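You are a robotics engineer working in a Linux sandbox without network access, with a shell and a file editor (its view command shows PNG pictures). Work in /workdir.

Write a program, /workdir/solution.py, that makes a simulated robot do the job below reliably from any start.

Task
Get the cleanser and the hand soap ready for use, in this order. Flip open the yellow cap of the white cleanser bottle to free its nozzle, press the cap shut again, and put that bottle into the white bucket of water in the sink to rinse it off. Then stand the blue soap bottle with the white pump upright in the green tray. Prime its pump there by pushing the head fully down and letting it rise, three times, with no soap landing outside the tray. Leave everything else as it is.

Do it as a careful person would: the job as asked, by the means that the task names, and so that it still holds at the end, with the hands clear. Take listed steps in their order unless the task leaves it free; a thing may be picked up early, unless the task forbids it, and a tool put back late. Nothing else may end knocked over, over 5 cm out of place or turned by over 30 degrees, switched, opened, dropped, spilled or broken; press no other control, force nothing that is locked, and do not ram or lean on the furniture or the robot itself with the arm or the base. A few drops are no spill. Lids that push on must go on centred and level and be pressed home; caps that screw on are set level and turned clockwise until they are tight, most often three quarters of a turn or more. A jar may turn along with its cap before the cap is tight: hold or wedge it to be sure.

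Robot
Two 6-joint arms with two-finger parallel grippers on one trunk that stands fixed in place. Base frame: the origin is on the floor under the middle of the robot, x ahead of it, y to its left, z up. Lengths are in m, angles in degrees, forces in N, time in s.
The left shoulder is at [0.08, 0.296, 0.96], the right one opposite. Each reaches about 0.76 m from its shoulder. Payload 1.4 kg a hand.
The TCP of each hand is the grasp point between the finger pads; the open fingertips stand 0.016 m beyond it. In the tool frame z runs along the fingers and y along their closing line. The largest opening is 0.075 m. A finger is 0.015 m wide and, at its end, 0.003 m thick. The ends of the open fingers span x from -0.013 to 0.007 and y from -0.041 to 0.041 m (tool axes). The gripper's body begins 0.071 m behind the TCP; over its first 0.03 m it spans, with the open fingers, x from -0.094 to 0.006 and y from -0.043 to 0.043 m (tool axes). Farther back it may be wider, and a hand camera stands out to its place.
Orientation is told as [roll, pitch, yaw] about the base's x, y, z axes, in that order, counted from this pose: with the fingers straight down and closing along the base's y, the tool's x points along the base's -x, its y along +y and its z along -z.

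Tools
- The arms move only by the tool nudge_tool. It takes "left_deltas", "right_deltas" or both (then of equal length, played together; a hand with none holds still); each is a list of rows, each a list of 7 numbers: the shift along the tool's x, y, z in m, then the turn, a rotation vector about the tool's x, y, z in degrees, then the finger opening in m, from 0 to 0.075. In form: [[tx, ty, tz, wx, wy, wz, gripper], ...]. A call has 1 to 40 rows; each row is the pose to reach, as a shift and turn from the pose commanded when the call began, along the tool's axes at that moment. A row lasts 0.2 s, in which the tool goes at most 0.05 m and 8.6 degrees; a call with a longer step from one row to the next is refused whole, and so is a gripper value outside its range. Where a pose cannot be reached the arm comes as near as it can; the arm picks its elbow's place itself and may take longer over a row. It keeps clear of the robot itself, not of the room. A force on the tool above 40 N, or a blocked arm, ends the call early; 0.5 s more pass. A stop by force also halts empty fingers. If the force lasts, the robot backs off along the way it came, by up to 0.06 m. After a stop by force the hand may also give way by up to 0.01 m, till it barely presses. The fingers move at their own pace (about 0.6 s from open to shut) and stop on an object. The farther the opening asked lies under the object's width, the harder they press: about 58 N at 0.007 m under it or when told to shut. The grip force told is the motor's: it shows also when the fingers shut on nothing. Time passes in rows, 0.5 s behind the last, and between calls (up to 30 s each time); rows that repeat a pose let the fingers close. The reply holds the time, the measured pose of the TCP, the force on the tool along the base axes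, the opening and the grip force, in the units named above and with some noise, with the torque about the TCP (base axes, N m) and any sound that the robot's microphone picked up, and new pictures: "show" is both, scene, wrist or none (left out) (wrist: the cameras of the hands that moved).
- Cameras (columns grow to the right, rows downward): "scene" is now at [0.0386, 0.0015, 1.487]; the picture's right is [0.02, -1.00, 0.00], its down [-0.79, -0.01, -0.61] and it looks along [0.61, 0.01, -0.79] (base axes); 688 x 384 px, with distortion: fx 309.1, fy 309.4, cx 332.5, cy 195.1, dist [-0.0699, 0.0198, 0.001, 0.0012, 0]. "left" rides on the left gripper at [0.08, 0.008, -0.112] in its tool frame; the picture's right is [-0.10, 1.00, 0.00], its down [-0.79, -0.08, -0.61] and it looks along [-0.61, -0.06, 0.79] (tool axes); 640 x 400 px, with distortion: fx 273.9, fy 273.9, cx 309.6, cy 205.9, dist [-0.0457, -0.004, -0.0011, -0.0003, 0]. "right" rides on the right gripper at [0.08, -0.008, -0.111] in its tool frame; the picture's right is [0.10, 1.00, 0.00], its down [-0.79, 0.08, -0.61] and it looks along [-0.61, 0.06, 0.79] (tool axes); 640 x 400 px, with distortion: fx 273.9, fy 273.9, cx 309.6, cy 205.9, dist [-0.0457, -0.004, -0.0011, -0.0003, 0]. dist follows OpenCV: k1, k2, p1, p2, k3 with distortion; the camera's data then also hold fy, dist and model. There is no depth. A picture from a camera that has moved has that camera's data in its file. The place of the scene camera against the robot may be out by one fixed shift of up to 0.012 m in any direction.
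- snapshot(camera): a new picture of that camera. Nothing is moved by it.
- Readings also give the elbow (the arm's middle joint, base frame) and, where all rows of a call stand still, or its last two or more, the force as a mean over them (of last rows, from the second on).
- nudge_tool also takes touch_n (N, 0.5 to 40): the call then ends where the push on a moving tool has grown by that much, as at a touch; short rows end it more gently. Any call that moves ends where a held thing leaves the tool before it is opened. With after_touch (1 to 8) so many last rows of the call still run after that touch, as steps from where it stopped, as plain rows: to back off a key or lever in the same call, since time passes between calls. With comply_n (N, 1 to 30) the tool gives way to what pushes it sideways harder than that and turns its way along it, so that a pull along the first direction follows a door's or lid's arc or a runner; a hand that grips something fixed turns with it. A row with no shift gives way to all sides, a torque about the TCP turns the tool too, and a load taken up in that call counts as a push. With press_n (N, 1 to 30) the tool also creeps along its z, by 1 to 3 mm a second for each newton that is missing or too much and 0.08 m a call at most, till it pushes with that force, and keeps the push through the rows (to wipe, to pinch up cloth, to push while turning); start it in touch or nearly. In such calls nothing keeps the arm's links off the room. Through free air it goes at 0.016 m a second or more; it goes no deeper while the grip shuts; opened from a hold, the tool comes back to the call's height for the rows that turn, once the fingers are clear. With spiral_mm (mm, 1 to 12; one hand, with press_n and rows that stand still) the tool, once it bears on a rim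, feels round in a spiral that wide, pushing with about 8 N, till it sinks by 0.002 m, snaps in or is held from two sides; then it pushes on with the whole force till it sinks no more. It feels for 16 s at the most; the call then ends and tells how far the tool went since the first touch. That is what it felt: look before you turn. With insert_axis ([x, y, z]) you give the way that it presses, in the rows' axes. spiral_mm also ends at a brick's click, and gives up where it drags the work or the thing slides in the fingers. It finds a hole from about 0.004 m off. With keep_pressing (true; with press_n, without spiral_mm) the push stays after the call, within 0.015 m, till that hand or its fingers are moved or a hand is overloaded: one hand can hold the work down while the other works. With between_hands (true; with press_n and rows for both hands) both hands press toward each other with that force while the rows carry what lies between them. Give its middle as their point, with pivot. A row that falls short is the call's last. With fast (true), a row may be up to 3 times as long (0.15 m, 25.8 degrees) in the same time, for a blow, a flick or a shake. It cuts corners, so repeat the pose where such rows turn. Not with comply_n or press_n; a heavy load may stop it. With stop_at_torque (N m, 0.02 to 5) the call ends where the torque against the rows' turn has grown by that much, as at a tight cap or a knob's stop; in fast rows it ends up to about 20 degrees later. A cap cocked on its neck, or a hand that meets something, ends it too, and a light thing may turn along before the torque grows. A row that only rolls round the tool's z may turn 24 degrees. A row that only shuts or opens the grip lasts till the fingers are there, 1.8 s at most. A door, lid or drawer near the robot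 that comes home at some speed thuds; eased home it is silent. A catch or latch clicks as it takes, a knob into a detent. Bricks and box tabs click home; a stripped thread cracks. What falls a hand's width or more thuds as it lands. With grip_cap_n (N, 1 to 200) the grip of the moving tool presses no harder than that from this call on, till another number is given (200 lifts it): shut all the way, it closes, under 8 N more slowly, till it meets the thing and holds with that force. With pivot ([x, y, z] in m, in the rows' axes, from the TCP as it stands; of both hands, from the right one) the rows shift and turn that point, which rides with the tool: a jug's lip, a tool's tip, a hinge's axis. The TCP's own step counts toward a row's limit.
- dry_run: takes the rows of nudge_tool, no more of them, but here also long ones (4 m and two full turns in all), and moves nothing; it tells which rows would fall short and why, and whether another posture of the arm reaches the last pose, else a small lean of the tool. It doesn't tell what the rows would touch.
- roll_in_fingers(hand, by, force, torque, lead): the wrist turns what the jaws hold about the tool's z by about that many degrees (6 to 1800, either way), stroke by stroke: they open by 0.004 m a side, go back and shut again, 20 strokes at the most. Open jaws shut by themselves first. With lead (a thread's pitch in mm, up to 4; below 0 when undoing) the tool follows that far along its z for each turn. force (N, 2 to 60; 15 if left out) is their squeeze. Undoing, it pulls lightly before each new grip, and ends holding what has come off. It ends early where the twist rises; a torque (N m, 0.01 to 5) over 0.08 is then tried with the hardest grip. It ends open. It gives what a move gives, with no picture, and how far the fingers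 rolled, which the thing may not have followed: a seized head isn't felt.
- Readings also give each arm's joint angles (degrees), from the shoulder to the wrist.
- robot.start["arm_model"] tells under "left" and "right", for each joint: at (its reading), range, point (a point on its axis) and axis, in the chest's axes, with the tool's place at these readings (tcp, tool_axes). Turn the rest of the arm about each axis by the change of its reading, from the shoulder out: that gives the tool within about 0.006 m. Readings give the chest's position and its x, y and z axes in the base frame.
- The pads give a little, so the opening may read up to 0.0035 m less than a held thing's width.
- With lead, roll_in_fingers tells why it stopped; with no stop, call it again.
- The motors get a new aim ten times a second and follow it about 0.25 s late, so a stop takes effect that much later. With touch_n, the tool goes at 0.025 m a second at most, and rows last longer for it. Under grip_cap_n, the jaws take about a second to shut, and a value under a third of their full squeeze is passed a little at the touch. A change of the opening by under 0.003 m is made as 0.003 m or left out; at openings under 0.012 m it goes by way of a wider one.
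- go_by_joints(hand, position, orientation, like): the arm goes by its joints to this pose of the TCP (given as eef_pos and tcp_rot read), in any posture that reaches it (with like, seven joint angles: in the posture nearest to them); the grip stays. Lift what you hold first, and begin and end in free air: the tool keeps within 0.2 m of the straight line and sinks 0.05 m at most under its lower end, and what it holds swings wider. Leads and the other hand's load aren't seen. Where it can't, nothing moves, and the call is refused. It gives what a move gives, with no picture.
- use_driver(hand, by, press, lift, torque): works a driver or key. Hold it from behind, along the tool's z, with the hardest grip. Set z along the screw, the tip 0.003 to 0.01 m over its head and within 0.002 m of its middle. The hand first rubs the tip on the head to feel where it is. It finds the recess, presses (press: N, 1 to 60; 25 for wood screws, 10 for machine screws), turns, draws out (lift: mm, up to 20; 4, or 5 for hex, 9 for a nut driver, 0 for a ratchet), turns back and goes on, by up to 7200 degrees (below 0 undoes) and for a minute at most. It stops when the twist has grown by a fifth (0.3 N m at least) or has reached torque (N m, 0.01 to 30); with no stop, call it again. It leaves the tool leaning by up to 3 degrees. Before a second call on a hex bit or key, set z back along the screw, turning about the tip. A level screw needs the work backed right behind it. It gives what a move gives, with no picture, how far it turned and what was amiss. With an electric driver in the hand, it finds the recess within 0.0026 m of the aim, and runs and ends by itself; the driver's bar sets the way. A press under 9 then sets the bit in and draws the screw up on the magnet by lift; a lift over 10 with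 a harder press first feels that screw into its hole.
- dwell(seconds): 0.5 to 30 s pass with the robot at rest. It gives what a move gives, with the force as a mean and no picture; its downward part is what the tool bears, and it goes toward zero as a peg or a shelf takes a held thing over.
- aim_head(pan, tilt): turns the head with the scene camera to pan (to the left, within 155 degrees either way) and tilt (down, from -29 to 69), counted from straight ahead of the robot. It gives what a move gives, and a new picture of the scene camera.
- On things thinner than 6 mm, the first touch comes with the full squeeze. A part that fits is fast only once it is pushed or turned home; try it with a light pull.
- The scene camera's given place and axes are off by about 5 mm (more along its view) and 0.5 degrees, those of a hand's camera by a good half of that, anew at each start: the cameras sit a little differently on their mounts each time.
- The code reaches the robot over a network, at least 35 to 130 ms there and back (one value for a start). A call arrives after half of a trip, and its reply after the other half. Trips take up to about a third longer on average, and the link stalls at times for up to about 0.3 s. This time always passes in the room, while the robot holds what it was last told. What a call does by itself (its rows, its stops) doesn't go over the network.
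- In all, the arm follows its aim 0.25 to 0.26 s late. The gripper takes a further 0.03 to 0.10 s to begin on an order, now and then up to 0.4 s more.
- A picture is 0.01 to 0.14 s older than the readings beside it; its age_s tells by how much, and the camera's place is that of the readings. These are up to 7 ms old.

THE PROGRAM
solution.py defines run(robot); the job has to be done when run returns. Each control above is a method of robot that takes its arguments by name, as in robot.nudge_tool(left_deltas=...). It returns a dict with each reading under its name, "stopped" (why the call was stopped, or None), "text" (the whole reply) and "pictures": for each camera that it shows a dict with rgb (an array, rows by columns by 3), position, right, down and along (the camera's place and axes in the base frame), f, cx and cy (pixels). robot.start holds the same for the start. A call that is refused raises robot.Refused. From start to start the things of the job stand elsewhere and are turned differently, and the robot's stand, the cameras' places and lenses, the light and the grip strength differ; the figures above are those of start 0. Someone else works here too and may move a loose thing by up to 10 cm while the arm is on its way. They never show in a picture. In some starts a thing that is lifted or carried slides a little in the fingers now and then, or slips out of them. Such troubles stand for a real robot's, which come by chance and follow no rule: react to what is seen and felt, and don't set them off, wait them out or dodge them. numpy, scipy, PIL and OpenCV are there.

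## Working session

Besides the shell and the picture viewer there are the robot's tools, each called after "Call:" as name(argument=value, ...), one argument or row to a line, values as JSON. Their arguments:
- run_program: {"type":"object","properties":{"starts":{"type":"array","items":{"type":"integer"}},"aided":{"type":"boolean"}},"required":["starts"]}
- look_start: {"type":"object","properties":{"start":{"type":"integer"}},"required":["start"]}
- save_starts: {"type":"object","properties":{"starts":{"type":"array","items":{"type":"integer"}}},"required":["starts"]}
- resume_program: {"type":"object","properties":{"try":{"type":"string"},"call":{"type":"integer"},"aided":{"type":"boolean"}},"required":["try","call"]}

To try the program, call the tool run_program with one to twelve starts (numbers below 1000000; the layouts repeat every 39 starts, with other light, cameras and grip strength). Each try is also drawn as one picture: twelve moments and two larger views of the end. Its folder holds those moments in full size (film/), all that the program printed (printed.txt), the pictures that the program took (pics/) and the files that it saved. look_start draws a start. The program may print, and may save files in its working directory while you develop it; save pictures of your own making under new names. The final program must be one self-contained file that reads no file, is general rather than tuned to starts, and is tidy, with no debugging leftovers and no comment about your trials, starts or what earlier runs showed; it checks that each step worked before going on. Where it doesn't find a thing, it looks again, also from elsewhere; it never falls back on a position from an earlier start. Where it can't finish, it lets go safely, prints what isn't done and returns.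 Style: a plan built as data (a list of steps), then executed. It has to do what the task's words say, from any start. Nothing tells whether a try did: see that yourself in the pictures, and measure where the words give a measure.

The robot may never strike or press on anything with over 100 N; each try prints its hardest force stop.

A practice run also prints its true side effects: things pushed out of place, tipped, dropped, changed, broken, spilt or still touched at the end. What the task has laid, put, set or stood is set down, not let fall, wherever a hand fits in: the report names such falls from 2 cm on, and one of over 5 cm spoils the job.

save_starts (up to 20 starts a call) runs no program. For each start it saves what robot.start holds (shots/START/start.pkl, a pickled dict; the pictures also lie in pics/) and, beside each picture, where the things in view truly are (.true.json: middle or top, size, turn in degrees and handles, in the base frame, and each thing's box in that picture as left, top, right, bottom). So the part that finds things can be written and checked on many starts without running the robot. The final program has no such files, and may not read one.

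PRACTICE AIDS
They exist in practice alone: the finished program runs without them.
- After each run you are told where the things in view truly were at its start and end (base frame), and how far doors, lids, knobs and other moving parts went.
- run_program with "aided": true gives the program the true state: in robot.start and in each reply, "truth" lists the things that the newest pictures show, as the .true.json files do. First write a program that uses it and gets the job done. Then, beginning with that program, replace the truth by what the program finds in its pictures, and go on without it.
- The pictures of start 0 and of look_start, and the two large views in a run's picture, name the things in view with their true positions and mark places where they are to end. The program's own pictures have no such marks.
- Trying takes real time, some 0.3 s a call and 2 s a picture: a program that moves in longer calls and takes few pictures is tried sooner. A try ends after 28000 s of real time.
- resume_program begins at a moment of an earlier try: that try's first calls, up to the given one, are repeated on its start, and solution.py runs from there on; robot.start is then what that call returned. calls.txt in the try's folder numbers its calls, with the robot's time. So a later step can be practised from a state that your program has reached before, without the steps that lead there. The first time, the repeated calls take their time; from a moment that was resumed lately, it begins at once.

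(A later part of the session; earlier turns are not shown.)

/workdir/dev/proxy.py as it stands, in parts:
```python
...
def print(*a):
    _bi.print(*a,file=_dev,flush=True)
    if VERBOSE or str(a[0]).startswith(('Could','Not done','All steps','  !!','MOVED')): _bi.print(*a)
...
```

Call:
run_program(
  starts=[1012,1013,1014,1015,1016,1017,1018,1019,1020,1021,1022,1023],
)

```text
start 1012: the program ran to its end; ended at 228 s after 171 calls; force stops 0; side effects: none; picture: runs/046_start1012/film.png
truly, at the start (base frame, m): cream cleanser flip lid middle [0.546, -0.207, 1.038], turned to -0.0 degrees (shut 0.0, open 150.0); cream cleanser middle [0.546, -0.207, 0.931], turned 5.0 degrees; bucket middle [0.653, 0.079, 0.751], turned -84.0 degrees; hand soap bottle middle [0.72, -0.208, 0.894], turned 14.0 degrees; peg tray top [0.587, -0.383, 0.918], turned 0.0 degrees; hand soap pump middle [0.717, -0.21, 0.976], slid to -0.0 (shut 0.0, open 0.009); peg tray middle [0.587, -0.383, 0.934], turned 0.0 degrees; bucket handle middle [0.667, -0.056, 0.886], turned to -0.0 degrees (shut 0.0, open 164.0); tall plastic cup middle [0.665, -0.132, 0.695], turned -90.0 degrees; soil level dial middle [0.581, -0.554, 1.024], turned to 76.0 degrees (shut 0.0, open 114.0)
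truly, at the end (base frame, m): cream cleanser flip lid middle [0.605, 0.021, 0.836], turned to -0.0 degrees (shut 0.0, open 150.0); cream cleanser middle [0.605, 0.022, 0.729], turned 12.0 degrees; bucket middle [0.653, 0.079, 0.751], turned -84.0 degrees; hand soap bottle middle [0.568, -0.381, 0.984], turned -22.0 degrees; peg tray top [0.587, -0.383, 0.918], turned 0.0 degrees; hand soap pump middle [0.564, -0.381, 1.066], slid to -0.0 (shut 0.0, open 0.009); soil level dial middle [0.581, -0.554, 1.024], turned to 76.0 degrees (shut 0.0, open 114.0); peg tray middle [0.587, -0.383, 0.934], turned 0.0 degrees; wash temperature dial middle [0.581, -0.662, 1.024], turned to 76.0 degrees (shut 0.0, open 114.0); washer lid middle [0.267, -0.811, 0.911], turned to -0.0 degrees (shut 0.0, open 103.0)
truly, parts that move: cream cleanser flip lid turns from 0 (shut) to 150 (open) degrees: -0 at the start, -0 to 141.7 on the way, -0 at the end; hand soap pump slides from 0 (shut) to 9 (open) mm: -0 at the start, -0 to 8.9 on the way, -0 at the end; bucket handle turns from 0 (shut) to 164 (open) degrees: -0 at the start, -0 to -0 on the way, -0 at the end; soil level dial turns from 0 (shut) to 114 (open) degrees: 76 at the start, 76 to 76 on the way, 76 at the end; wash temperature dial turns from 0 (shut) to 114 (open) degrees: 76 at the start, 76 to 76 on the way, 76 at the end; washer lid turns from 0 (shut) to 103 (open) degrees: -0 at the start, -0 to -0 on the way, -0 at the end; washer cycle dial turns from 0 (shut) to 225 (open) degrees: 0 at the start, 0 to 0 on the way, 0 at the end; swivel spout turns from -35 (shut) to 60 (open) degrees: 35.5 at the start, 35.5 to 35.5 on the way, 35.5 at the end
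All steps are done.

start 1013: the program ran to its end; ended at 230 s after 167 calls; force stops 0; side effects: none; picture: runs/046_start1013/film.png
truly, at the start (base frame, m): cream cleanser flip lid middle [0.61, -0.213, 1.038], turned to -0.0 degrees (shut 0.0, open 150.0); cream cleanser middle [0.61, -0.213, 0.931], turned 12.0 degrees; bucket middle [0.653, 0.079, 0.751], turned -84.0 degrees; hand soap bottle middle [0.776, -0.218, 0.894], turned -86.0 degrees; peg tray top [0.6, -0.359, 0.918], turned -2.0 degrees; hand soap pump middle [0.774, -0.215, 0.976], slid to -0.0 (shut 0.0, open 0.009); peg tray middle [0.6, -0.359, 0.934], turned -2.0 degrees; bucket handle middle [0.667, -0.056, 0.886], turned to -0.0 degrees (shut 0.0, open 164.0); tall plastic cup middle [0.665, -0.132, 0.695], turned -90.0 degrees; soil level dial middle [0.581, -0.554, 1.024], turned to 76.0 degrees (shut 0.0, open 114.0)
truly, at the end (base frame, m): cream cleanser flip lid middle [0.661, 0.108, 0.836], turned to 0.0 degrees (shut 0.0, open 150.0); cream cleanser middle [0.661, 0.108, 0.729], turned 61.0 degrees; bucket middle [0.653, 0.079, 0.751], turned -84.0 degrees; hand soap bottle middle [0.554, -0.361, 0.984], turned -19.0 degrees; hand soap pump middle [0.55, -0.361, 1.066], slid to -0.0 (shut 0.0, open 0.009); soil level dial middle [0.581, -0.554, 1.024], turned to 76.0 degrees (shut 0.0, open 114.0); wash temperature dial middle [0.581, -0.662, 1.024], turned to 76.0 degrees (shut 0.0, open 114.0); peg tray middle [0.6, -0.36, 0.934], turned -2.0 degrees; washer lid middle [0.267, -0.811, 0.911], turned to -0.0 degrees (shut 0.0, open 103.0); washer cycle dial middle [0.577, -0.815, 1.015], turned to 0.0 degrees (shut 0.0, open 225.0)
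truly, parts that move: cream cleanser flip lid turns from 0 (shut) to 150 (open) degrees: -0 at the start, -0 to 140.9 on the way, 0 at the end; hand soap pump slides from 0 (shut) to 9 (open) mm: -0 at the start, -0 to 9 on the way, -0 at the end; bucket handle turns from 0 (shut) to 164 (open) degrees: -0 at the start, -0 to -0 on the way, -0 at the end; soil level dial turns from 0 (shut) to 114 (open) degrees: 76 at the start, 76 to 76 on the way, 76 at the end; outlet test button slides from 0 (shut) to 2 (open) mm: -0 at the start, -0 to -0 on the way, -0 at the end; swivel spout turns from -35 (shut) to 60 (open) degrees: 35.5 at the start, 35.5 to 35.5 on the way, 35.5 at the end; wash temperature dial turns from 0 (shut) to 114 (open) degrees: 76 at the start, 76 to 76 on the way, 76 at the end; washer lid turns from 0 (shut) to 103 (open) degrees: -0 at the start, -0 to -0 on the way, -0 at the end
All steps are done.

start 1014: the program ran to its end; ended at 255 s after 186 calls; force stops 0; side effects: none; picture: runs/046_start1014/film.png
truly, at the start (base frame, m): cream cleanser flip lid middle [0.622, -0.207, 1.038], turned to -0.0 degrees (shut 0.0, open 150.0); cream cleanser middle [0.622, -0.207, 0.931], turned -59.0 degrees; bucket middle [0.653, 0.079, 0.751], turned -84.0 degrees; hand soap bottle middle [0.724, -0.214, 0.894], turned -161.0 degrees; hand soap pump middle [0.727, -0.212, 0.976], slid to -0.0 (shut 0.0, open 0.009); peg tray middle [0.5, -0.365, 0.934], turned 0.0 degrees; bucket handle middle [0.667, -0.056, 0.886], turned to -0.0 degrees (shut 0.0, open 164.0); tall plastic cup middle [0.665, -0.132, 0.695], turned -90.0 degrees; soil level dial middle [0.581, -0.554, 1.024], turned to 76.0 degrees (shut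 0.0, open 114.0)
truly, at the end (base frame, m): cream cleanser flip lid middle [0.673, 0.108, 0.836], turned to -0.0 degrees (shut 0.0, open 150.0); cream cleanser middle [0.673, 0.109, 0.729], turned 61.0 degrees; bucket middle [0.653, 0.079, 0.751], turned -84.0 degrees; hand soap bottle middle [0.479, -0.364, 0.984], turned 164.0 degrees; peg tray top [0.5, -0.365, 0.918], turned 0.0 degrees; hand soap pump middle [0.482, -0.364, 1.066], slid to -0.0 (shut 0.0, open 0.009); peg tray middle [0.5, -0.365, 0.934], turned 0.0 degrees; soil level dial middle [0.581, -0.554, 1.024], turned to 76.0 degrees (shut 0.0, open 114.0); wash temperature dial middle [0.581, -0.662, 1.024], turned to 76.0 degrees (shut 0.0, open 114.0); washer lid middle [0.267, -0.811, 0.911], turned to -0.0 degrees (shut 0.0, open 103.0)
truly, parts that move: cream cleanser flip lid turns from 0 (shut) to 150 (open) degrees: -0 at the start, -0 to 149.5 on the way, -0 at the end; hand soap pump slides from 0 (shut) to 9 (open) mm: -0 at the start, -0 to 9 on the way, -0 at the end; bucket handle turns from 0 (shut) to 164 (open) degrees: -0 at the start, -0 to -0 on the way, -0 at the end; soil level dial turns from 0 (shut) to 114 (open) degrees: 76 at the start, 76 to 76 on the way, 76 at the end; swivel spout turns from -35 (shut) to 60 (open) degrees: 35.5 at the start, 35.5 to 35.5 on the way, 35.5 at the end; wash temperature dial turns from 0 (shut) to 114 (open) degrees: 76 at the start, 76 to 76 on the way, 76 at the end; washer lid turns from 0 (shut) to 103 (open) degrees: -0 at the start, -0 to -0 on the way, -0 at the end; castile soap pump slides from 0 (shut) to 9 (open) mm: -0 at the start, -0 to -0 on the way, -0 at the end
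All steps are done.

start 1015: the program ran to its end; ended at 227 s after 173 calls; force stops 0; side effects: cream cleanser was let fall 2 cm into its place; picture: runs/046_start1015/film.png
truly, at the start (base frame, m): cream cleanser flip lid middle [0.613, -0.207, 1.038], turned to -0.0 degrees (shut 0.0, open 150.0); cream cleanser middle [0.613, -0.207, 0.931], turned 10.0 degrees; bucket middle [0.753, 0.079, 0.751], turned -84.0 degrees; hand soap bottle middle [0.78, -0.218, 0.894], turned 119.0 degrees; hand soap pump middle [0.782, -0.22, 0.976], slid to -0.0 (shut 0.0, open 0.009); peg tray middle [0.571, -0.371, 0.934], turned -179.0 degrees; measuring cup middle [0.827, 0.412, 0.957], turned -63.0 degrees
truly, at the end (base frame, m): cream cleanser flip lid middle [0.723, 0.006, 0.836], turned to -0.0 degrees (shut 0.0, open 150.0); cream cleanser middle [0.723, 0.007, 0.729], turned 40.0 degrees; bucket middle [0.751, 0.079, 0.751], turned -84.0 degrees; hand soap bottle middle [0.519, -0.37, 0.984], turned 136.0 degrees; hand soap pump middle [0.522, -0.371, 1.066], slid to -0.0 (shut 0.0, open 0.009); peg tray middle [0.571, -0.371, 0.934], turned -179.0 degrees; washer lid middle [0.367, -0.811, 0.911], turned to -0.0 degrees (shut 0.0, open 103.0); soil level dial middle [0.681, -0.554, 1.024], turned to 76.0 degrees (shut 0.0, open 114.0); wash temperature dial middle [0.681, -0.662, 1.024], turned to 76.0 degrees (shut 0.0, open 114.0)
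truly, parts that move: cream cleanser flip lid turns from 0 (shut) to 150 (open) degrees: -0 at the start, -0 to 141.8 on the way, -0 at the end; hand soap pump slides from 0 (shut) to 9 (open) mm: -0 at the start, -0 to 9 on the way, -0 at the end; soil level dial turns from 0 (shut) to 114 (open) degrees: 76 at the start, 76 to 76 on the way, 76 at the end; swivel spout turns from -35 (shut) to 60 (open) degrees: 35.5 at the start, 35.5 to 35.5 on the way, 35.5 at the end; washer lid turns from 0 (shut) to 103 (open) degrees: -0 at the start, -0 to -0 on the way, -0 at the end; wash temperature dial turns from 0 (shut) to 114 (open) degrees: 76 at the start, 76 to 76 on the way, 76 at the end; bucket handle turns from 0 (shut) to 164 (open) degrees: -0 at the start, -0 to -0 on the way, -0 at the end; castile soap pump slides from 0 (shut) to 9 (open) mm: -0 at the start, -0 to -0 on the way, -0 at the end
All steps are done.

start 1016: the program ran to its end; ended at 255 s after 196 calls; force stops 0; side effects: none; picture: runs/046_start1016/film.png
truly, at the start (base frame, m): cream cleanser flip lid middle [0.633, -0.205, 1.038], turned to -0.0 degrees (shut 0.0, open 150.0); cream cleanser middle [0.633, -0.205, 0.931], turned -26.0 degrees; bucket middle [0.653, 0.079, 0.751], turned -84.0 degrees; hand soap bottle middle [0.776, -0.218, 0.894], turned -86.0 degrees; hand soap pump middle [0.774, -0.215, 0.976], slid to -0.0 (shut 0.0, open 0.009); peg tray middle [0.546, -0.383, 0.934], turned -179.0 degrees; bucket handle middle [0.667, -0.056, 0.886], turned to -0.0 degrees (shut 0.0, open 164.0); tall plastic cup middle [0.665, -0.132, 0.695], turned -90.0 degrees; soil level dial middle [0.581, -0.554, 1.024], turned to 76.0 degrees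 (shut 0.0, open 114.0)
truly, at the end (base frame, m): cream cleanser flip lid middle [0.626, 0.105, 0.836], turned to -0.0 degrees (shut 0.0, open 150.0); cream cleanser middle [0.626, 0.105, 0.729], turned 13.0 degrees; bucket middle [0.653, 0.079, 0.751], turned -84.0 degrees; hand soap bottle middle [0.541, -0.392, 0.984], turned -37.0 degrees; peg tray top [0.546, -0.383, 0.918], turned -179.0 degrees; hand soap pump middle [0.538, -0.391, 1.066], slid to -0.0 (shut 0.0, open 0.009); soil level dial middle [0.581, -0.554, 1.024], turned to 76.0 degrees (shut 0.0, open 114.0); peg tray middle [0.546, -0.383, 0.934], turned -179.0 degrees; wash temperature dial middle [0.581, -0.662, 1.024], turned to 76.0 degrees (shut 0.0, open 114.0); washer lid middle [0.267, -0.811, 0.911], turned to -0.0 degrees (shut 0.0, open 103.0); washer cycle dial middle [0.577, -0.815, 1.015], turned to 0.0 degrees (shut 0.0, open 225.0)
truly, parts that move: cream cleanser flip lid turns from 0 (shut) to 150 (open) degrees: -0 at the start, -0 to 143.2 on the way, -0 at the end; hand soap pump slides from 0 (shut) to 9 (open) mm: -0 at the start, -0 to 9 on the way, -0 at the end; bucket handle turns from 0 (shut) to 164 (open) degrees: -0 at the start, -0 to -0 on the way, -0 at the end; soil level dial turns from 0 (shut) to 114 (open) degrees: 76 at the start, 76 to 76 on the way, 76 at the end; outlet test button slides from 0 (shut) to 2 (open) mm: -0 at the start, -0 to -0 on the way, -0 at the end; outlet reset button slides from 0 (shut) to 2 (open) mm: -0 at the start, -0 to -0 on the way, -0 at the end; swivel spout turns from -35 (shut) to 60 (open) degrees: 35.5 at the start, 35.5 to 35.5 on the way, 35.5 at the end; wash temperature dial turns from 0 (shut) to 114 (open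) degrees: 76 at the start, 76 to 76 on the way, 76 at the end
All steps are done.

start 1017: the program ran to its end; ended at 231 s after 173 calls; force stops 0; side effects: none; picture: runs/046_start1017/film.png
truly, at the start (base frame, m): cream cleanser flip lid middle [0.542, -0.198, 1.038], turned to -0.0 degrees (shut 0.0, open 150.0); cream cleanser middle [0.542, -0.198, 0.931], turned 174.0 degrees; bucket middle [0.653, 0.079, 0.751], turned -84.0 degrees; hand soap bottle middle [0.643, -0.205, 0.894], turned 136.0 degrees; peg tray top [0.488, -0.373, 0.918], turned -4.0 degrees; hand soap pump middle [0.646, -0.206, 0.976], slid to -0.0 (shut 0.0, open 0.009); peg tray middle [0.488, -0.373, 0.934], turned -4.0 degrees; soil level dial middle [0.581, -0.554, 1.024], turned to 76.0 degrees (shut 0.0, open 114.0); washer lid middle [0.267, -0.811, 0.911], turned to -0.0 degrees (shut 0.0, open 103.0); wash temperature dial middle [0.581, -0.662, 1.024], turned to 76.0 degrees (shut 0.0, open 114.0); outlet test button middle [0.663, 0.493, 1.168], slid to -0.0 (shut 0.0, open 0.002); outlet reset button middle [0.663, 0.493, 1.177], slid to -0.0 (shut 0.0, open 0.002); night light middle [0.664, 0.48, 1.216], turned 0.0 degrees; measuring cup middle [0.727, 0.412, 0.957], turned -63.0 degrees
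truly, at the end (base frame, m): cream cleanser flip lid middle [0.623, 0.104, 0.836], turned to -0.0 degrees (shut 0.0, open 150.0); cream cleanser middle [0.623, 0.103, 0.729], turned -176.0 degrees; bucket middle [0.653, 0.079, 0.751], turned -84.0 degrees; hand soap bottle middle [0.46, -0.375, 0.984], turned 154.0 degrees; hand soap pump middle [0.463, -0.375, 1.066], slid to -0.0 (shut 0.0, open 0.009); peg tray middle [0.488, -0.373, 0.934], turned -4.0 degrees; soil level dial middle [0.581, -0.554, 1.024], turned to 76.0 degrees (shut 0.0, open 114.0); wash temperature dial middle [0.581, -0.662, 1.024], turned to 76.0 degrees (shut 0.0, open 114.0); washer lid middle [0.267, -0.811, 0.911], turned to -0.0 degrees (shut 0.0, open 103.0)
truly, parts that move: cream cleanser flip lid turns from 0 (shut) to 150 (open) degrees: -0 at the start, -0 to 145.6 on the way, -0 at the end; hand soap pump slides from 0 (shut) to 9 (open) mm: -0 at the start, -0 to 9 on the way, -0 at the end; soil level dial turns from 0 (shut) to 114 (open) degrees: 76 at the start, 76 to 76 on the way, 76 at the end; washer lid turns from 0 (shut) to 103 (open) degrees: -0 at the start, -0 to -0 on the way, -0 at the end; wash temperature dial turns from 0 (shut) to 114 (open) degrees: 76 at the start, 76 to 76 on the way, 76 at the end; outlet test button slides from 0 (shut) to 2 (open) mm: -0 at the start, -0 to -0 on the way, -0 at the end; outlet reset button slides from 0 (shut) to 2 (open) mm: -0 at the start, -0 to -0 on the way, -0 at the end; washer cycle dial turns from 0 (shut) to 225 (open) degrees: 0 at the start, 0 to 0 on the way, 0 at the end
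All steps are done.

start 1018: the program ran to its end; ended at 228 s after 168 calls; force stops 0; side effects: none; picture: runs/046_start1018/film.png
truly, at the start (base frame, m): cream cleanser flip lid middle [0.544, -0.205, 1.038], turned to -0.0 degrees (shut 0.0, open 150.0); cream cleanser middle [0.544, -0.205, 0.931], turned -1.0 degrees; bucket middle [0.653, 0.079, 0.751], turned -84.0 degrees; hand soap bottle middle [0.759, -0.211, 0.894], turned -132.0 degrees; hand soap pump middle [0.76, -0.208, 0.976], slid to -0.0 (shut 0.0, open 0.009); peg tray middle [0.5, -0.365, 0.934], turned 0.0 degrees; bucket handle middle [0.667, -0.056, 0.886], turned to -0.0 degrees (shut 0.0, open 164.0); tall plastic cup middle [0.665, -0.132, 0.695], turned -90.0 degrees; soil level dial middle [0.581, -0.554, 1.024], turned to 76.0 degrees (shut 0.0, open 114.0)
truly, at the end (base frame, m): cream cleanser flip lid middle [0.669, 0.104, 0.836], turned to -0.0 degrees (shut 0.0, open 150.0); cream cleanser middle [0.669, 0.104, 0.729], turned 58.0 degrees; bucket middle [0.653, 0.079, 0.751], turned -84.0 degrees; hand soap bottle middle [0.482, -0.372, 0.984], turned 169.0 degrees; peg tray top [0.5, -0.365, 0.918], turned 0.0 degrees; hand soap pump middle [0.485, -0.372, 1.066], slid to -0.0 (shut 0.0, open 0.009); peg tray middle [0.5, -0.365, 0.934], turned 0.0 degrees; soil level dial middle [0.581, -0.554, 1.024], turned to 76.0 degrees (shut 0.0, open 114.0); wash temperature dial middle [0.581, -0.662, 1.024], turned to 76.0 degrees (shut 0.0, open 114.0); washer lid middle [0.267, -0.811, 0.911], turned to -0.0 degrees (shut 0.0, open 103.0)
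truly, parts that move: cream cleanser flip lid turns from 0 (shut) to 150 (open) degrees: -0 at the start, -0 to 143.4 on the way, -0 at the end; hand soap pump slides from 0 (shut) to 9 (open) mm: -0 at the start, -0 to 9 on the way, -0 at the end; bucket handle turns from 0 (shut) to 164 (open) degrees: -0 at the start, -0 to -0 on the way, -0 at the end; soil level dial turns from 0 (shut) to 114 (open) degrees: 76 at the start, 76 to 76 on the way, 76 at the end; outlet test button slides from 0 (shut) to 2 (open) mm: -0 at the start, -0 to -0 on the way, -0 at the end; outlet reset button slides from 0 (shut) to 2 (open) mm: -0 at the start, -0 to -0 on the way, -0 at the end; swivel spout turns from -35 (shut) to 60 (open) degrees: 35.5 at the start, 35.5 to 35.5 on the way, 35.5 at the end; wash temperature dial turns from 0 (shut) to 114 (open) degrees: 76 at the start, 76 to 76 on the way, 76 at the end
All steps are done.

start 1019: the program ran to its end; ended at 216 s after 165 calls; force stops 0; side effects: none; picture: runs/046_start1019/film.png
truly, at the start (base frame, m): cream cleanser flip lid middle [0.501, -0.201, 1.038], turned to -0.0 degrees (shut 0.0, open 150.0); cream cleanser middle [0.501, -0.201, 0.931], turned -3.0 degrees; bucket middle [0.653, 0.079, 0.751], turned -84.0 degrees; hand soap bottle middle [0.661, -0.215, 0.894], turned 139.0 degrees; peg tray top [0.47, -0.361, 0.918], turned 178.0 degrees; hand soap pump middle [0.664, -0.216, 0.976], slid to -0.0 (shut 0.0, open 0.009); peg tray middle [0.47, -0.361, 0.934], turned 178.0 degrees; soil level dial middle [0.581, -0.554, 1.024], turned to 76.0 degrees (shut 0.0, open 114.0); washer lid middle [0.267, -0.811, 0.911], turned to -0.0 degrees (shut 0.0, open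 103.0); wash temperature dial middle [0.581, -0.662, 1.024], turned to 76.0 degrees (shut 0.0, open 114.0); outlet test button middle [0.663, 0.493, 1.168], slid to -0.0 (shut 0.0, open 0.002); night light middle [0.664, 0.48, 1.216], turned 0.0 degrees; measuring cup middle [0.727, 0.412, 0.957], turned -63.0 degrees
truly, at the end (base frame, m): cream cleanser flip lid middle [0.602, 0.028, 0.836], turned to -0.0 degrees (shut 0.0, open 150.0); cream cleanser middle [0.602, 0.028, 0.729], turned 8.0 degrees; bucket middle [0.653, 0.079, 0.751], turned -84.0 degrees; hand soap bottle middle [0.445, -0.363, 0.984], turned 153.0 degrees; hand soap pump middle [0.448, -0.364, 1.066], slid to -0.0 (shut 0.0, open 0.009); peg tray middle [0.47, -0.361, 0.934], turned 178.0 degrees; soil level dial middle [0.581, -0.554, 1.024], turned to 76.0 degrees (shut 0.0, open 114.0); wash temperature dial middle [0.581, -0.662, 1.024], turned to 76.0 degrees (shut 0.0, open 114.0); washer lid middle [0.267, -0.811, 0.911], turned to -0.0 degrees (shut 0.0, open 103.0)
truly, parts that move: cream cleanser flip lid turns from 0 (shut) to 150 (open) degrees: -0 at the start, -0 to 143.8 on the way, -0 at the end; hand soap pump slides from 0 (shut) to 9 (open) mm: -0 at the start, -0 to 9 on the way, -0 at the end; soil level dial turns from 0 (shut) to 114 (open) degrees: 76 at the start, 76 to 76 on the way, 76 at the end; washer lid turns from 0 (shut) to 103 (open) degrees: -0 at the start, -0 to -0 on the way, -0 at the end; wash temperature dial turns from 0 (shut) to 114 (open) degrees: 76 at the start, 76 to 76 on the way, 76 at the end; outlet test button slides from 0 (shut) to 2 (open) mm: -0 at the start, -0 to -0 on the way, -0 at the end; washer cycle dial turns from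 0 (shut) to 225 (open) degrees: 0 at the start, 0 to 0 on the way, 0 at the end; bucket handle turns from 0 (shut) to 164 (open) degrees: -0 at the start, -0 to -0 on the way, -0 at the end
All steps are done.

start 1020: the program ran to its end; ended at 212 s after 163 calls; force stops 0; side effects: none; picture: runs/046_start1020/film.png
truly, at the start (base frame, m): cream cleanser flip lid middle [0.603, -0.205, 1.038], turned to -0.0 degrees (shut 0.0, open 150.0); cream cleanser middle [0.603, -0.205, 0.931], turned -9.0 degrees; bucket middle [0.653, 0.079, 0.751], turned -84.0 degrees; hand soap bottle middle [0.727, -0.212, 0.894], turned 100.0 degrees; hand soap pump middle [0.728, -0.215, 0.976], slid to -0.0 (shut 0.0, open 0.009); peg tray middle [0.509, -0.357, 0.934], turned 170.0 degrees; bucket handle middle [0.667, -0.056, 0.886], turned to -0.0 degrees (shut 0.0, open 164.0); tall plastic cup middle [0.665, -0.132, 0.695], turned -90.0 degrees; soil level dial middle [0.581, -0.554, 1.024], turned to 76.0 degrees (shut 0.0, open 114.0)
truly, at the end (base frame, m): cream cleanser flip lid middle [0.674, 0.109, 0.836], turned to -0.0 degrees (shut 0.0, open 150.0); cream cleanser middle [0.674, 0.109, 0.729], turned 67.0 degrees; bucket middle [0.653, 0.079, 0.751], turned -84.0 degrees; hand soap bottle middle [0.485, -0.355, 0.984], turned 138.0 degrees; hand soap pump middle [0.488, -0.356, 1.066], slid to -0.0 (shut 0.0, open 0.009); peg tray middle [0.509, -0.357, 0.934], turned 170.0 degrees; soil level dial middle [0.581, -0.554, 1.024], turned to 76.0 degrees (shut 0.0, open 114.0); wash temperature dial middle [0.581, -0.662, 1.024], turned to 76.0 degrees (shut 0.0, open 114.0); washer lid middle [0.267, -0.811, 0.911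], turned to -0.0 degrees (shut 0.0, open 103.0); washer cycle dial middle [0.577, -0.815, 1.015], turned to 0.0 degrees (shut 0.0, open 225.0)
truly, parts that move: cream cleanser flip lid turns from 0 (shut) to 150 (open) degrees: -0 at the start, -0 to 146.3 on the way, -0 at the end; hand soap pump slides from 0 (shut) to 9 (open) mm: -0 at the start, -0 to 9 on the way, -0 at the end; bucket handle turns from 0 (shut) to 164 (open) degrees: -0 at the start, -0 to -0 on the way, -0 at the end; soil level dial turns from 0 (shut) to 114 (open) degrees: 76 at the start, 76 to 76 on the way, 76 at the end; swivel spout turns from -35 (shut) to 60 (open) degrees: 35.5 at the start, 35.5 to 35.5 on the way, 35.5 at the end; wash temperature dial turns from 0 (shut) to 114 (open) degrees: 76 at the start, 76 to 76 on the way, 76 at the end; washer lid turns from 0 (shut) to 103 (open) degrees: -0 at the start, -0 to -0 on the way, -0 at the end; castile soap pump slides from 0 (shut) to 9 (open) mm: -0 at the start, -0 to -0 on the way, -0 at the end
All steps are done.

start 1021: the program ran to its end; ended at 254 s after 198 calls; force stops 0; side effects: none; picture: runs/046_start1021/film.png
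truly, at the start (base frame, m): cream cleanser flip lid middle [0.631, -0.255, 1.038], turned to -0.0 degrees (shut 0.0, open 150.0); cream cleanser middle [0.631, -0.255, 0.931], turned -20.0 degrees; bucket middle [0.653, 0.029, 0.751], turned -84.0 degrees; hand soap bottle middle [0.729, -0.257, 0.894], turned 101.0 degrees; hand soap pump middle [0.731, -0.26, 0.976], slid to -0.0 (shut 0.0, open 0.009); peg tray middle [0.5, -0.415, 0.934], turned 0.0 degrees; bucket handle middle [0.667, -0.106, 0.886], turned to -0.0 degrees (shut 0.0, open 164.0); tall plastic cup middle [0.665, -0.182, 0.695], turned -90.0 degrees; measuring cup middle [0.727, 0.362, 0.957], turned -63.0 degrees
truly, at the end (base frame, m): cream cleanser flip lid middle [0.692, 0.042, 0.836], turned to -0.0 degrees (shut 0.0, open 150.0); cream cleanser middle [0.691, 0.043, 0.729], turned 51.0 degrees; bucket middle [0.653, 0.029, 0.751], turned -84.0 degrees; hand soap bottle middle [0.485, -0.408, 0.984], turned 117.0 degrees; peg tray top [0.5, -0.415, 0.918], turned 0.0 degrees; hand soap pump middle [0.487, -0.41, 1.066], slid to -0.0 (shut 0.0, open 0.009); peg tray middle [0.5, -0.415, 0.934], turned 0.0 degrees; soil level dial middle [0.581, -0.604, 1.024], turned to 76.0 degrees (shut 0.0, open 114.0); wash temperature dial middle [0.581, -0.712, 1.024], turned to 76.0 degrees (shut 0.0, open 114.0); washer lid middle [0.267, -0.861, 0.911], turned to -0.0 degrees (shut 0.0, open 103.0)
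truly, parts that move: cream cleanser flip lid turns from 0 (shut) to 150 (open) degrees: -0 at the start, -0 to 144.5 on the way, -0 at the end; hand soap pump slides from 0 (shut) to 9 (open) mm: -0 at the start, -0 to 9 on the way, -0 at the end; bucket handle turns from 0 (shut) to 164 (open) degrees: -0 at the start, -0 to -0 on the way, -0 at the end; outlet test button slides from 0 (shut) to 2 (open) mm: -0 at the start, -0 to -0 on the way, -0 at the end; outlet reset button slides from 0 (shut) to 2 (open) mm: -0 at the start, -0 to -0 on the way, -0 at the end; soil level dial turns from 0 (shut) to 114 (open) degrees: 76 at the start, 76 to 76 on the way, 76 at the end; wash temperature dial turns from 0 (shut) to 114 (open) degrees: 76 at the start, 76 to 76 on the way, 76 at the end; washer lid turns from 0 (shut) to 103 (open) degrees: -0 at the start, -0 to -0 on the way, -0 at the end
Could not stand the soap in the tray: stopped in row 8 (right hand): the held thing left the tool; the commanded pose is now the measured one
All steps are done.

start 1022: the program ran to its end; ended at 226 s after 170 calls; force stops 0; side effects: none; picture: runs/046_start1022/film.png
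truly, at the start (base frame, m): cream cleanser flip lid middle [0.585, -0.264, 1.038], turned to -0.0 degrees (shut 0.0, open 150.0); cream cleanser middle [0.585, -0.263, 0.931], turned 23.0 degrees; bucket middle [0.653, 0.029, 0.751], turned -84.0 degrees; hand soap bottle middle [0.69, -0.249, 0.894], turned -13.0 degrees; hand soap pump middle [0.687, -0.249, 0.976], slid to -0.0 (shut 0.0, open 0.009); peg tray middle [0.544, -0.405, 0.934], turned 174.0 degrees; bucket handle middle [0.667, -0.106, 0.886], turned to -0.0 degrees (shut 0.0, open 164.0); tall plastic cup middle [0.665, -0.182, 0.695], turned -90.0 degrees; measuring cup middle [0.727, 0.362, 0.957], turned -63.0 degrees
truly, at the end (base frame, m): cream cleanser flip lid middle [0.687, 0.055, 0.836], turned to -0.0 degrees (shut 0.0, open 150.0); cream cleanser middle [0.687, 0.055, 0.729], turned 52.0 degrees; bucket middle [0.653, 0.029, 0.751], turned -84.0 degrees; hand soap bottle middle [0.544, -0.409, 0.984], turned -32.0 degrees; peg tray top [0.544, -0.405, 0.918], turned 174.0 degrees; hand soap pump middle [0.541, -0.408, 1.066], slid to -0.0 (shut 0.0, open 0.009); peg tray middle [0.544, -0.405, 0.934], turned 174.0 degrees; soil level dial middle [0.581, -0.604, 1.024], turned to 76.0 degrees (shut 0.0, open 114.0); wash temperature dial middle [0.581, -0.712, 1.024], turned to 76.0 degrees (shut 0.0, open 114.0); washer lid middle [0.267, -0.861, 0.911], turned to -0.0 degrees (shut 0.0, open 103.0)
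truly, parts that move: cream cleanser flip lid turns from 0 (shut) to 150 (open) degrees: -0 at the start, -0 to 148.5 on the way, -0 at the end; hand soap pump slides from 0 (shut) to 9 (open) mm: -0 at the start, -0 to 9 on the way, -0 at the end; bucket handle turns from 0 (shut) to 164 (open) degrees: -0 at the start, -0 to -0 on the way, -0 at the end; soil level dial turns from 0 (shut) to 114 (open) degrees: 76 at the start, 76 to 76 on the way, 76 at the end; wash temperature dial turns from 0 (shut) to 114 (open) degrees: 76 at the start, 76 to 76 on the way, 76 at the end; washer lid turns from 0 (shut) to 103 (open) degrees: -0 at the start, -0 to -0 on the way, -0 at the end; swivel spout turns from -35 (shut) to 60 (open) degrees: 35.5 at the start, 35.5 to 35.5 on the way, 35.5 at the end; castile soap pump slides from 0 (shut) to 9 (open) mm: -0 at the start, -0 to -0 on the way, -0 at the end
All steps are done.

start 1023: the program ran to its end; ended at 209 s after 162 calls; force stops 0; side effects: none; picture: runs/046_start1023/film.png
truly, at the start (base frame, m): cream cleanser flip lid middle [0.525, -0.254, 1.038], turned to -0.0 degrees (shut 0.0, open 150.0); cream cleanser middle [0.525, -0.254, 0.931], turned -14.0 degrees; bucket middle [0.653, 0.029, 0.751], turned -84.0 degrees; hand soap bottle middle [0.753, -0.259, 0.894], turned -79.0 degrees; hand soap pump middle [0.751, -0.256, 0.976], slid to -0.0 (shut 0.0, open 0.009); peg tray middle [0.462, -0.424, 0.934], turned 174.0 degrees; bucket handle middle [0.667, -0.106, 0.886], turned to -0.0 degrees (shut 0.0, open 164.0); tall plastic cup middle [0.665, -0.182, 0.695], turned -90.0 degrees; measuring cup middle [0.727, 0.362, 0.957], turned -63.0 degrees
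truly, at the end (base frame, m): cream cleanser flip lid middle [0.672, 0.059, 0.836], turned to -0.0 degrees (shut 0.0, open 150.0); cream cleanser middle [0.672, 0.059, 0.729], turned 63.0 degrees; bucket middle [0.653, 0.029, 0.751], turned -84.0 degrees; hand soap bottle middle [0.464, -0.435, 0.984], turned -39.0 degrees; peg tray top [0.462, -0.424, 0.918], turned 174.0 degrees; hand soap pump middle [0.461, -0.433, 1.066], slid to -0.0 (shut 0.0, open 0.009); peg tray middle [0.462, -0.424, 0.934], turned 174.0 degrees; soil level dial middle [0.581, -0.604, 1.024], turned to 76.0 degrees (shut 0.0, open 114.0); wash temperature dial middle [0.581, -0.712, 1.024], turned to 76.0 degrees (shut 0.0, open 114.0); washer lid middle [0.267, -0.861, 0.911], turned to -0.0 degrees (shut 0.0, open 103.0)
truly, parts that move: cream cleanser flip lid turns from 0 (shut) to 150 (open) degrees: -0 at the start, -0 to 141.3 on the way, -0 at the end; hand soap pump slides from 0 (shut) to 9 (open) mm: -0 at the start, -0 to 9 on the way, -0 at the end; bucket handle turns from 0 (shut) to 164 (open) degrees: -0 at the start, -0 to -0 on the way, -0 at the end; outlet test button slides from 0 (shut) to 2 (open) mm: -0 at the start, -0 to -0 on the way, -0 at the end; soil level dial turns from 0 (shut) to 114 (open) degrees: 76 at the start, 76 to 76 on the way, 76 at the end; wash temperature dial turns from 0 (shut) to 114 (open) degrees: 76 at the start, 76 to 76 on the way, 76 at the end; washer lid turns from 0 (shut) to 103 (open) degrees: -0 at the start, -0 to -0 on the way, -0 at the end; swivel spout turns from -35 (shut) to 60 (open) degrees: 35.5 at the start, 35.5 to 35.5 on the way, 35.5 at the end
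All steps are done.
```

```bash
cd /workdir && cmp solution.py final_v2.py.txt && echo same && wc -l solution.py && python -c "import ast;ast.parse(open('solution.py').read());print('ok')"
```

```text
same
1510 solution.py
ok
```

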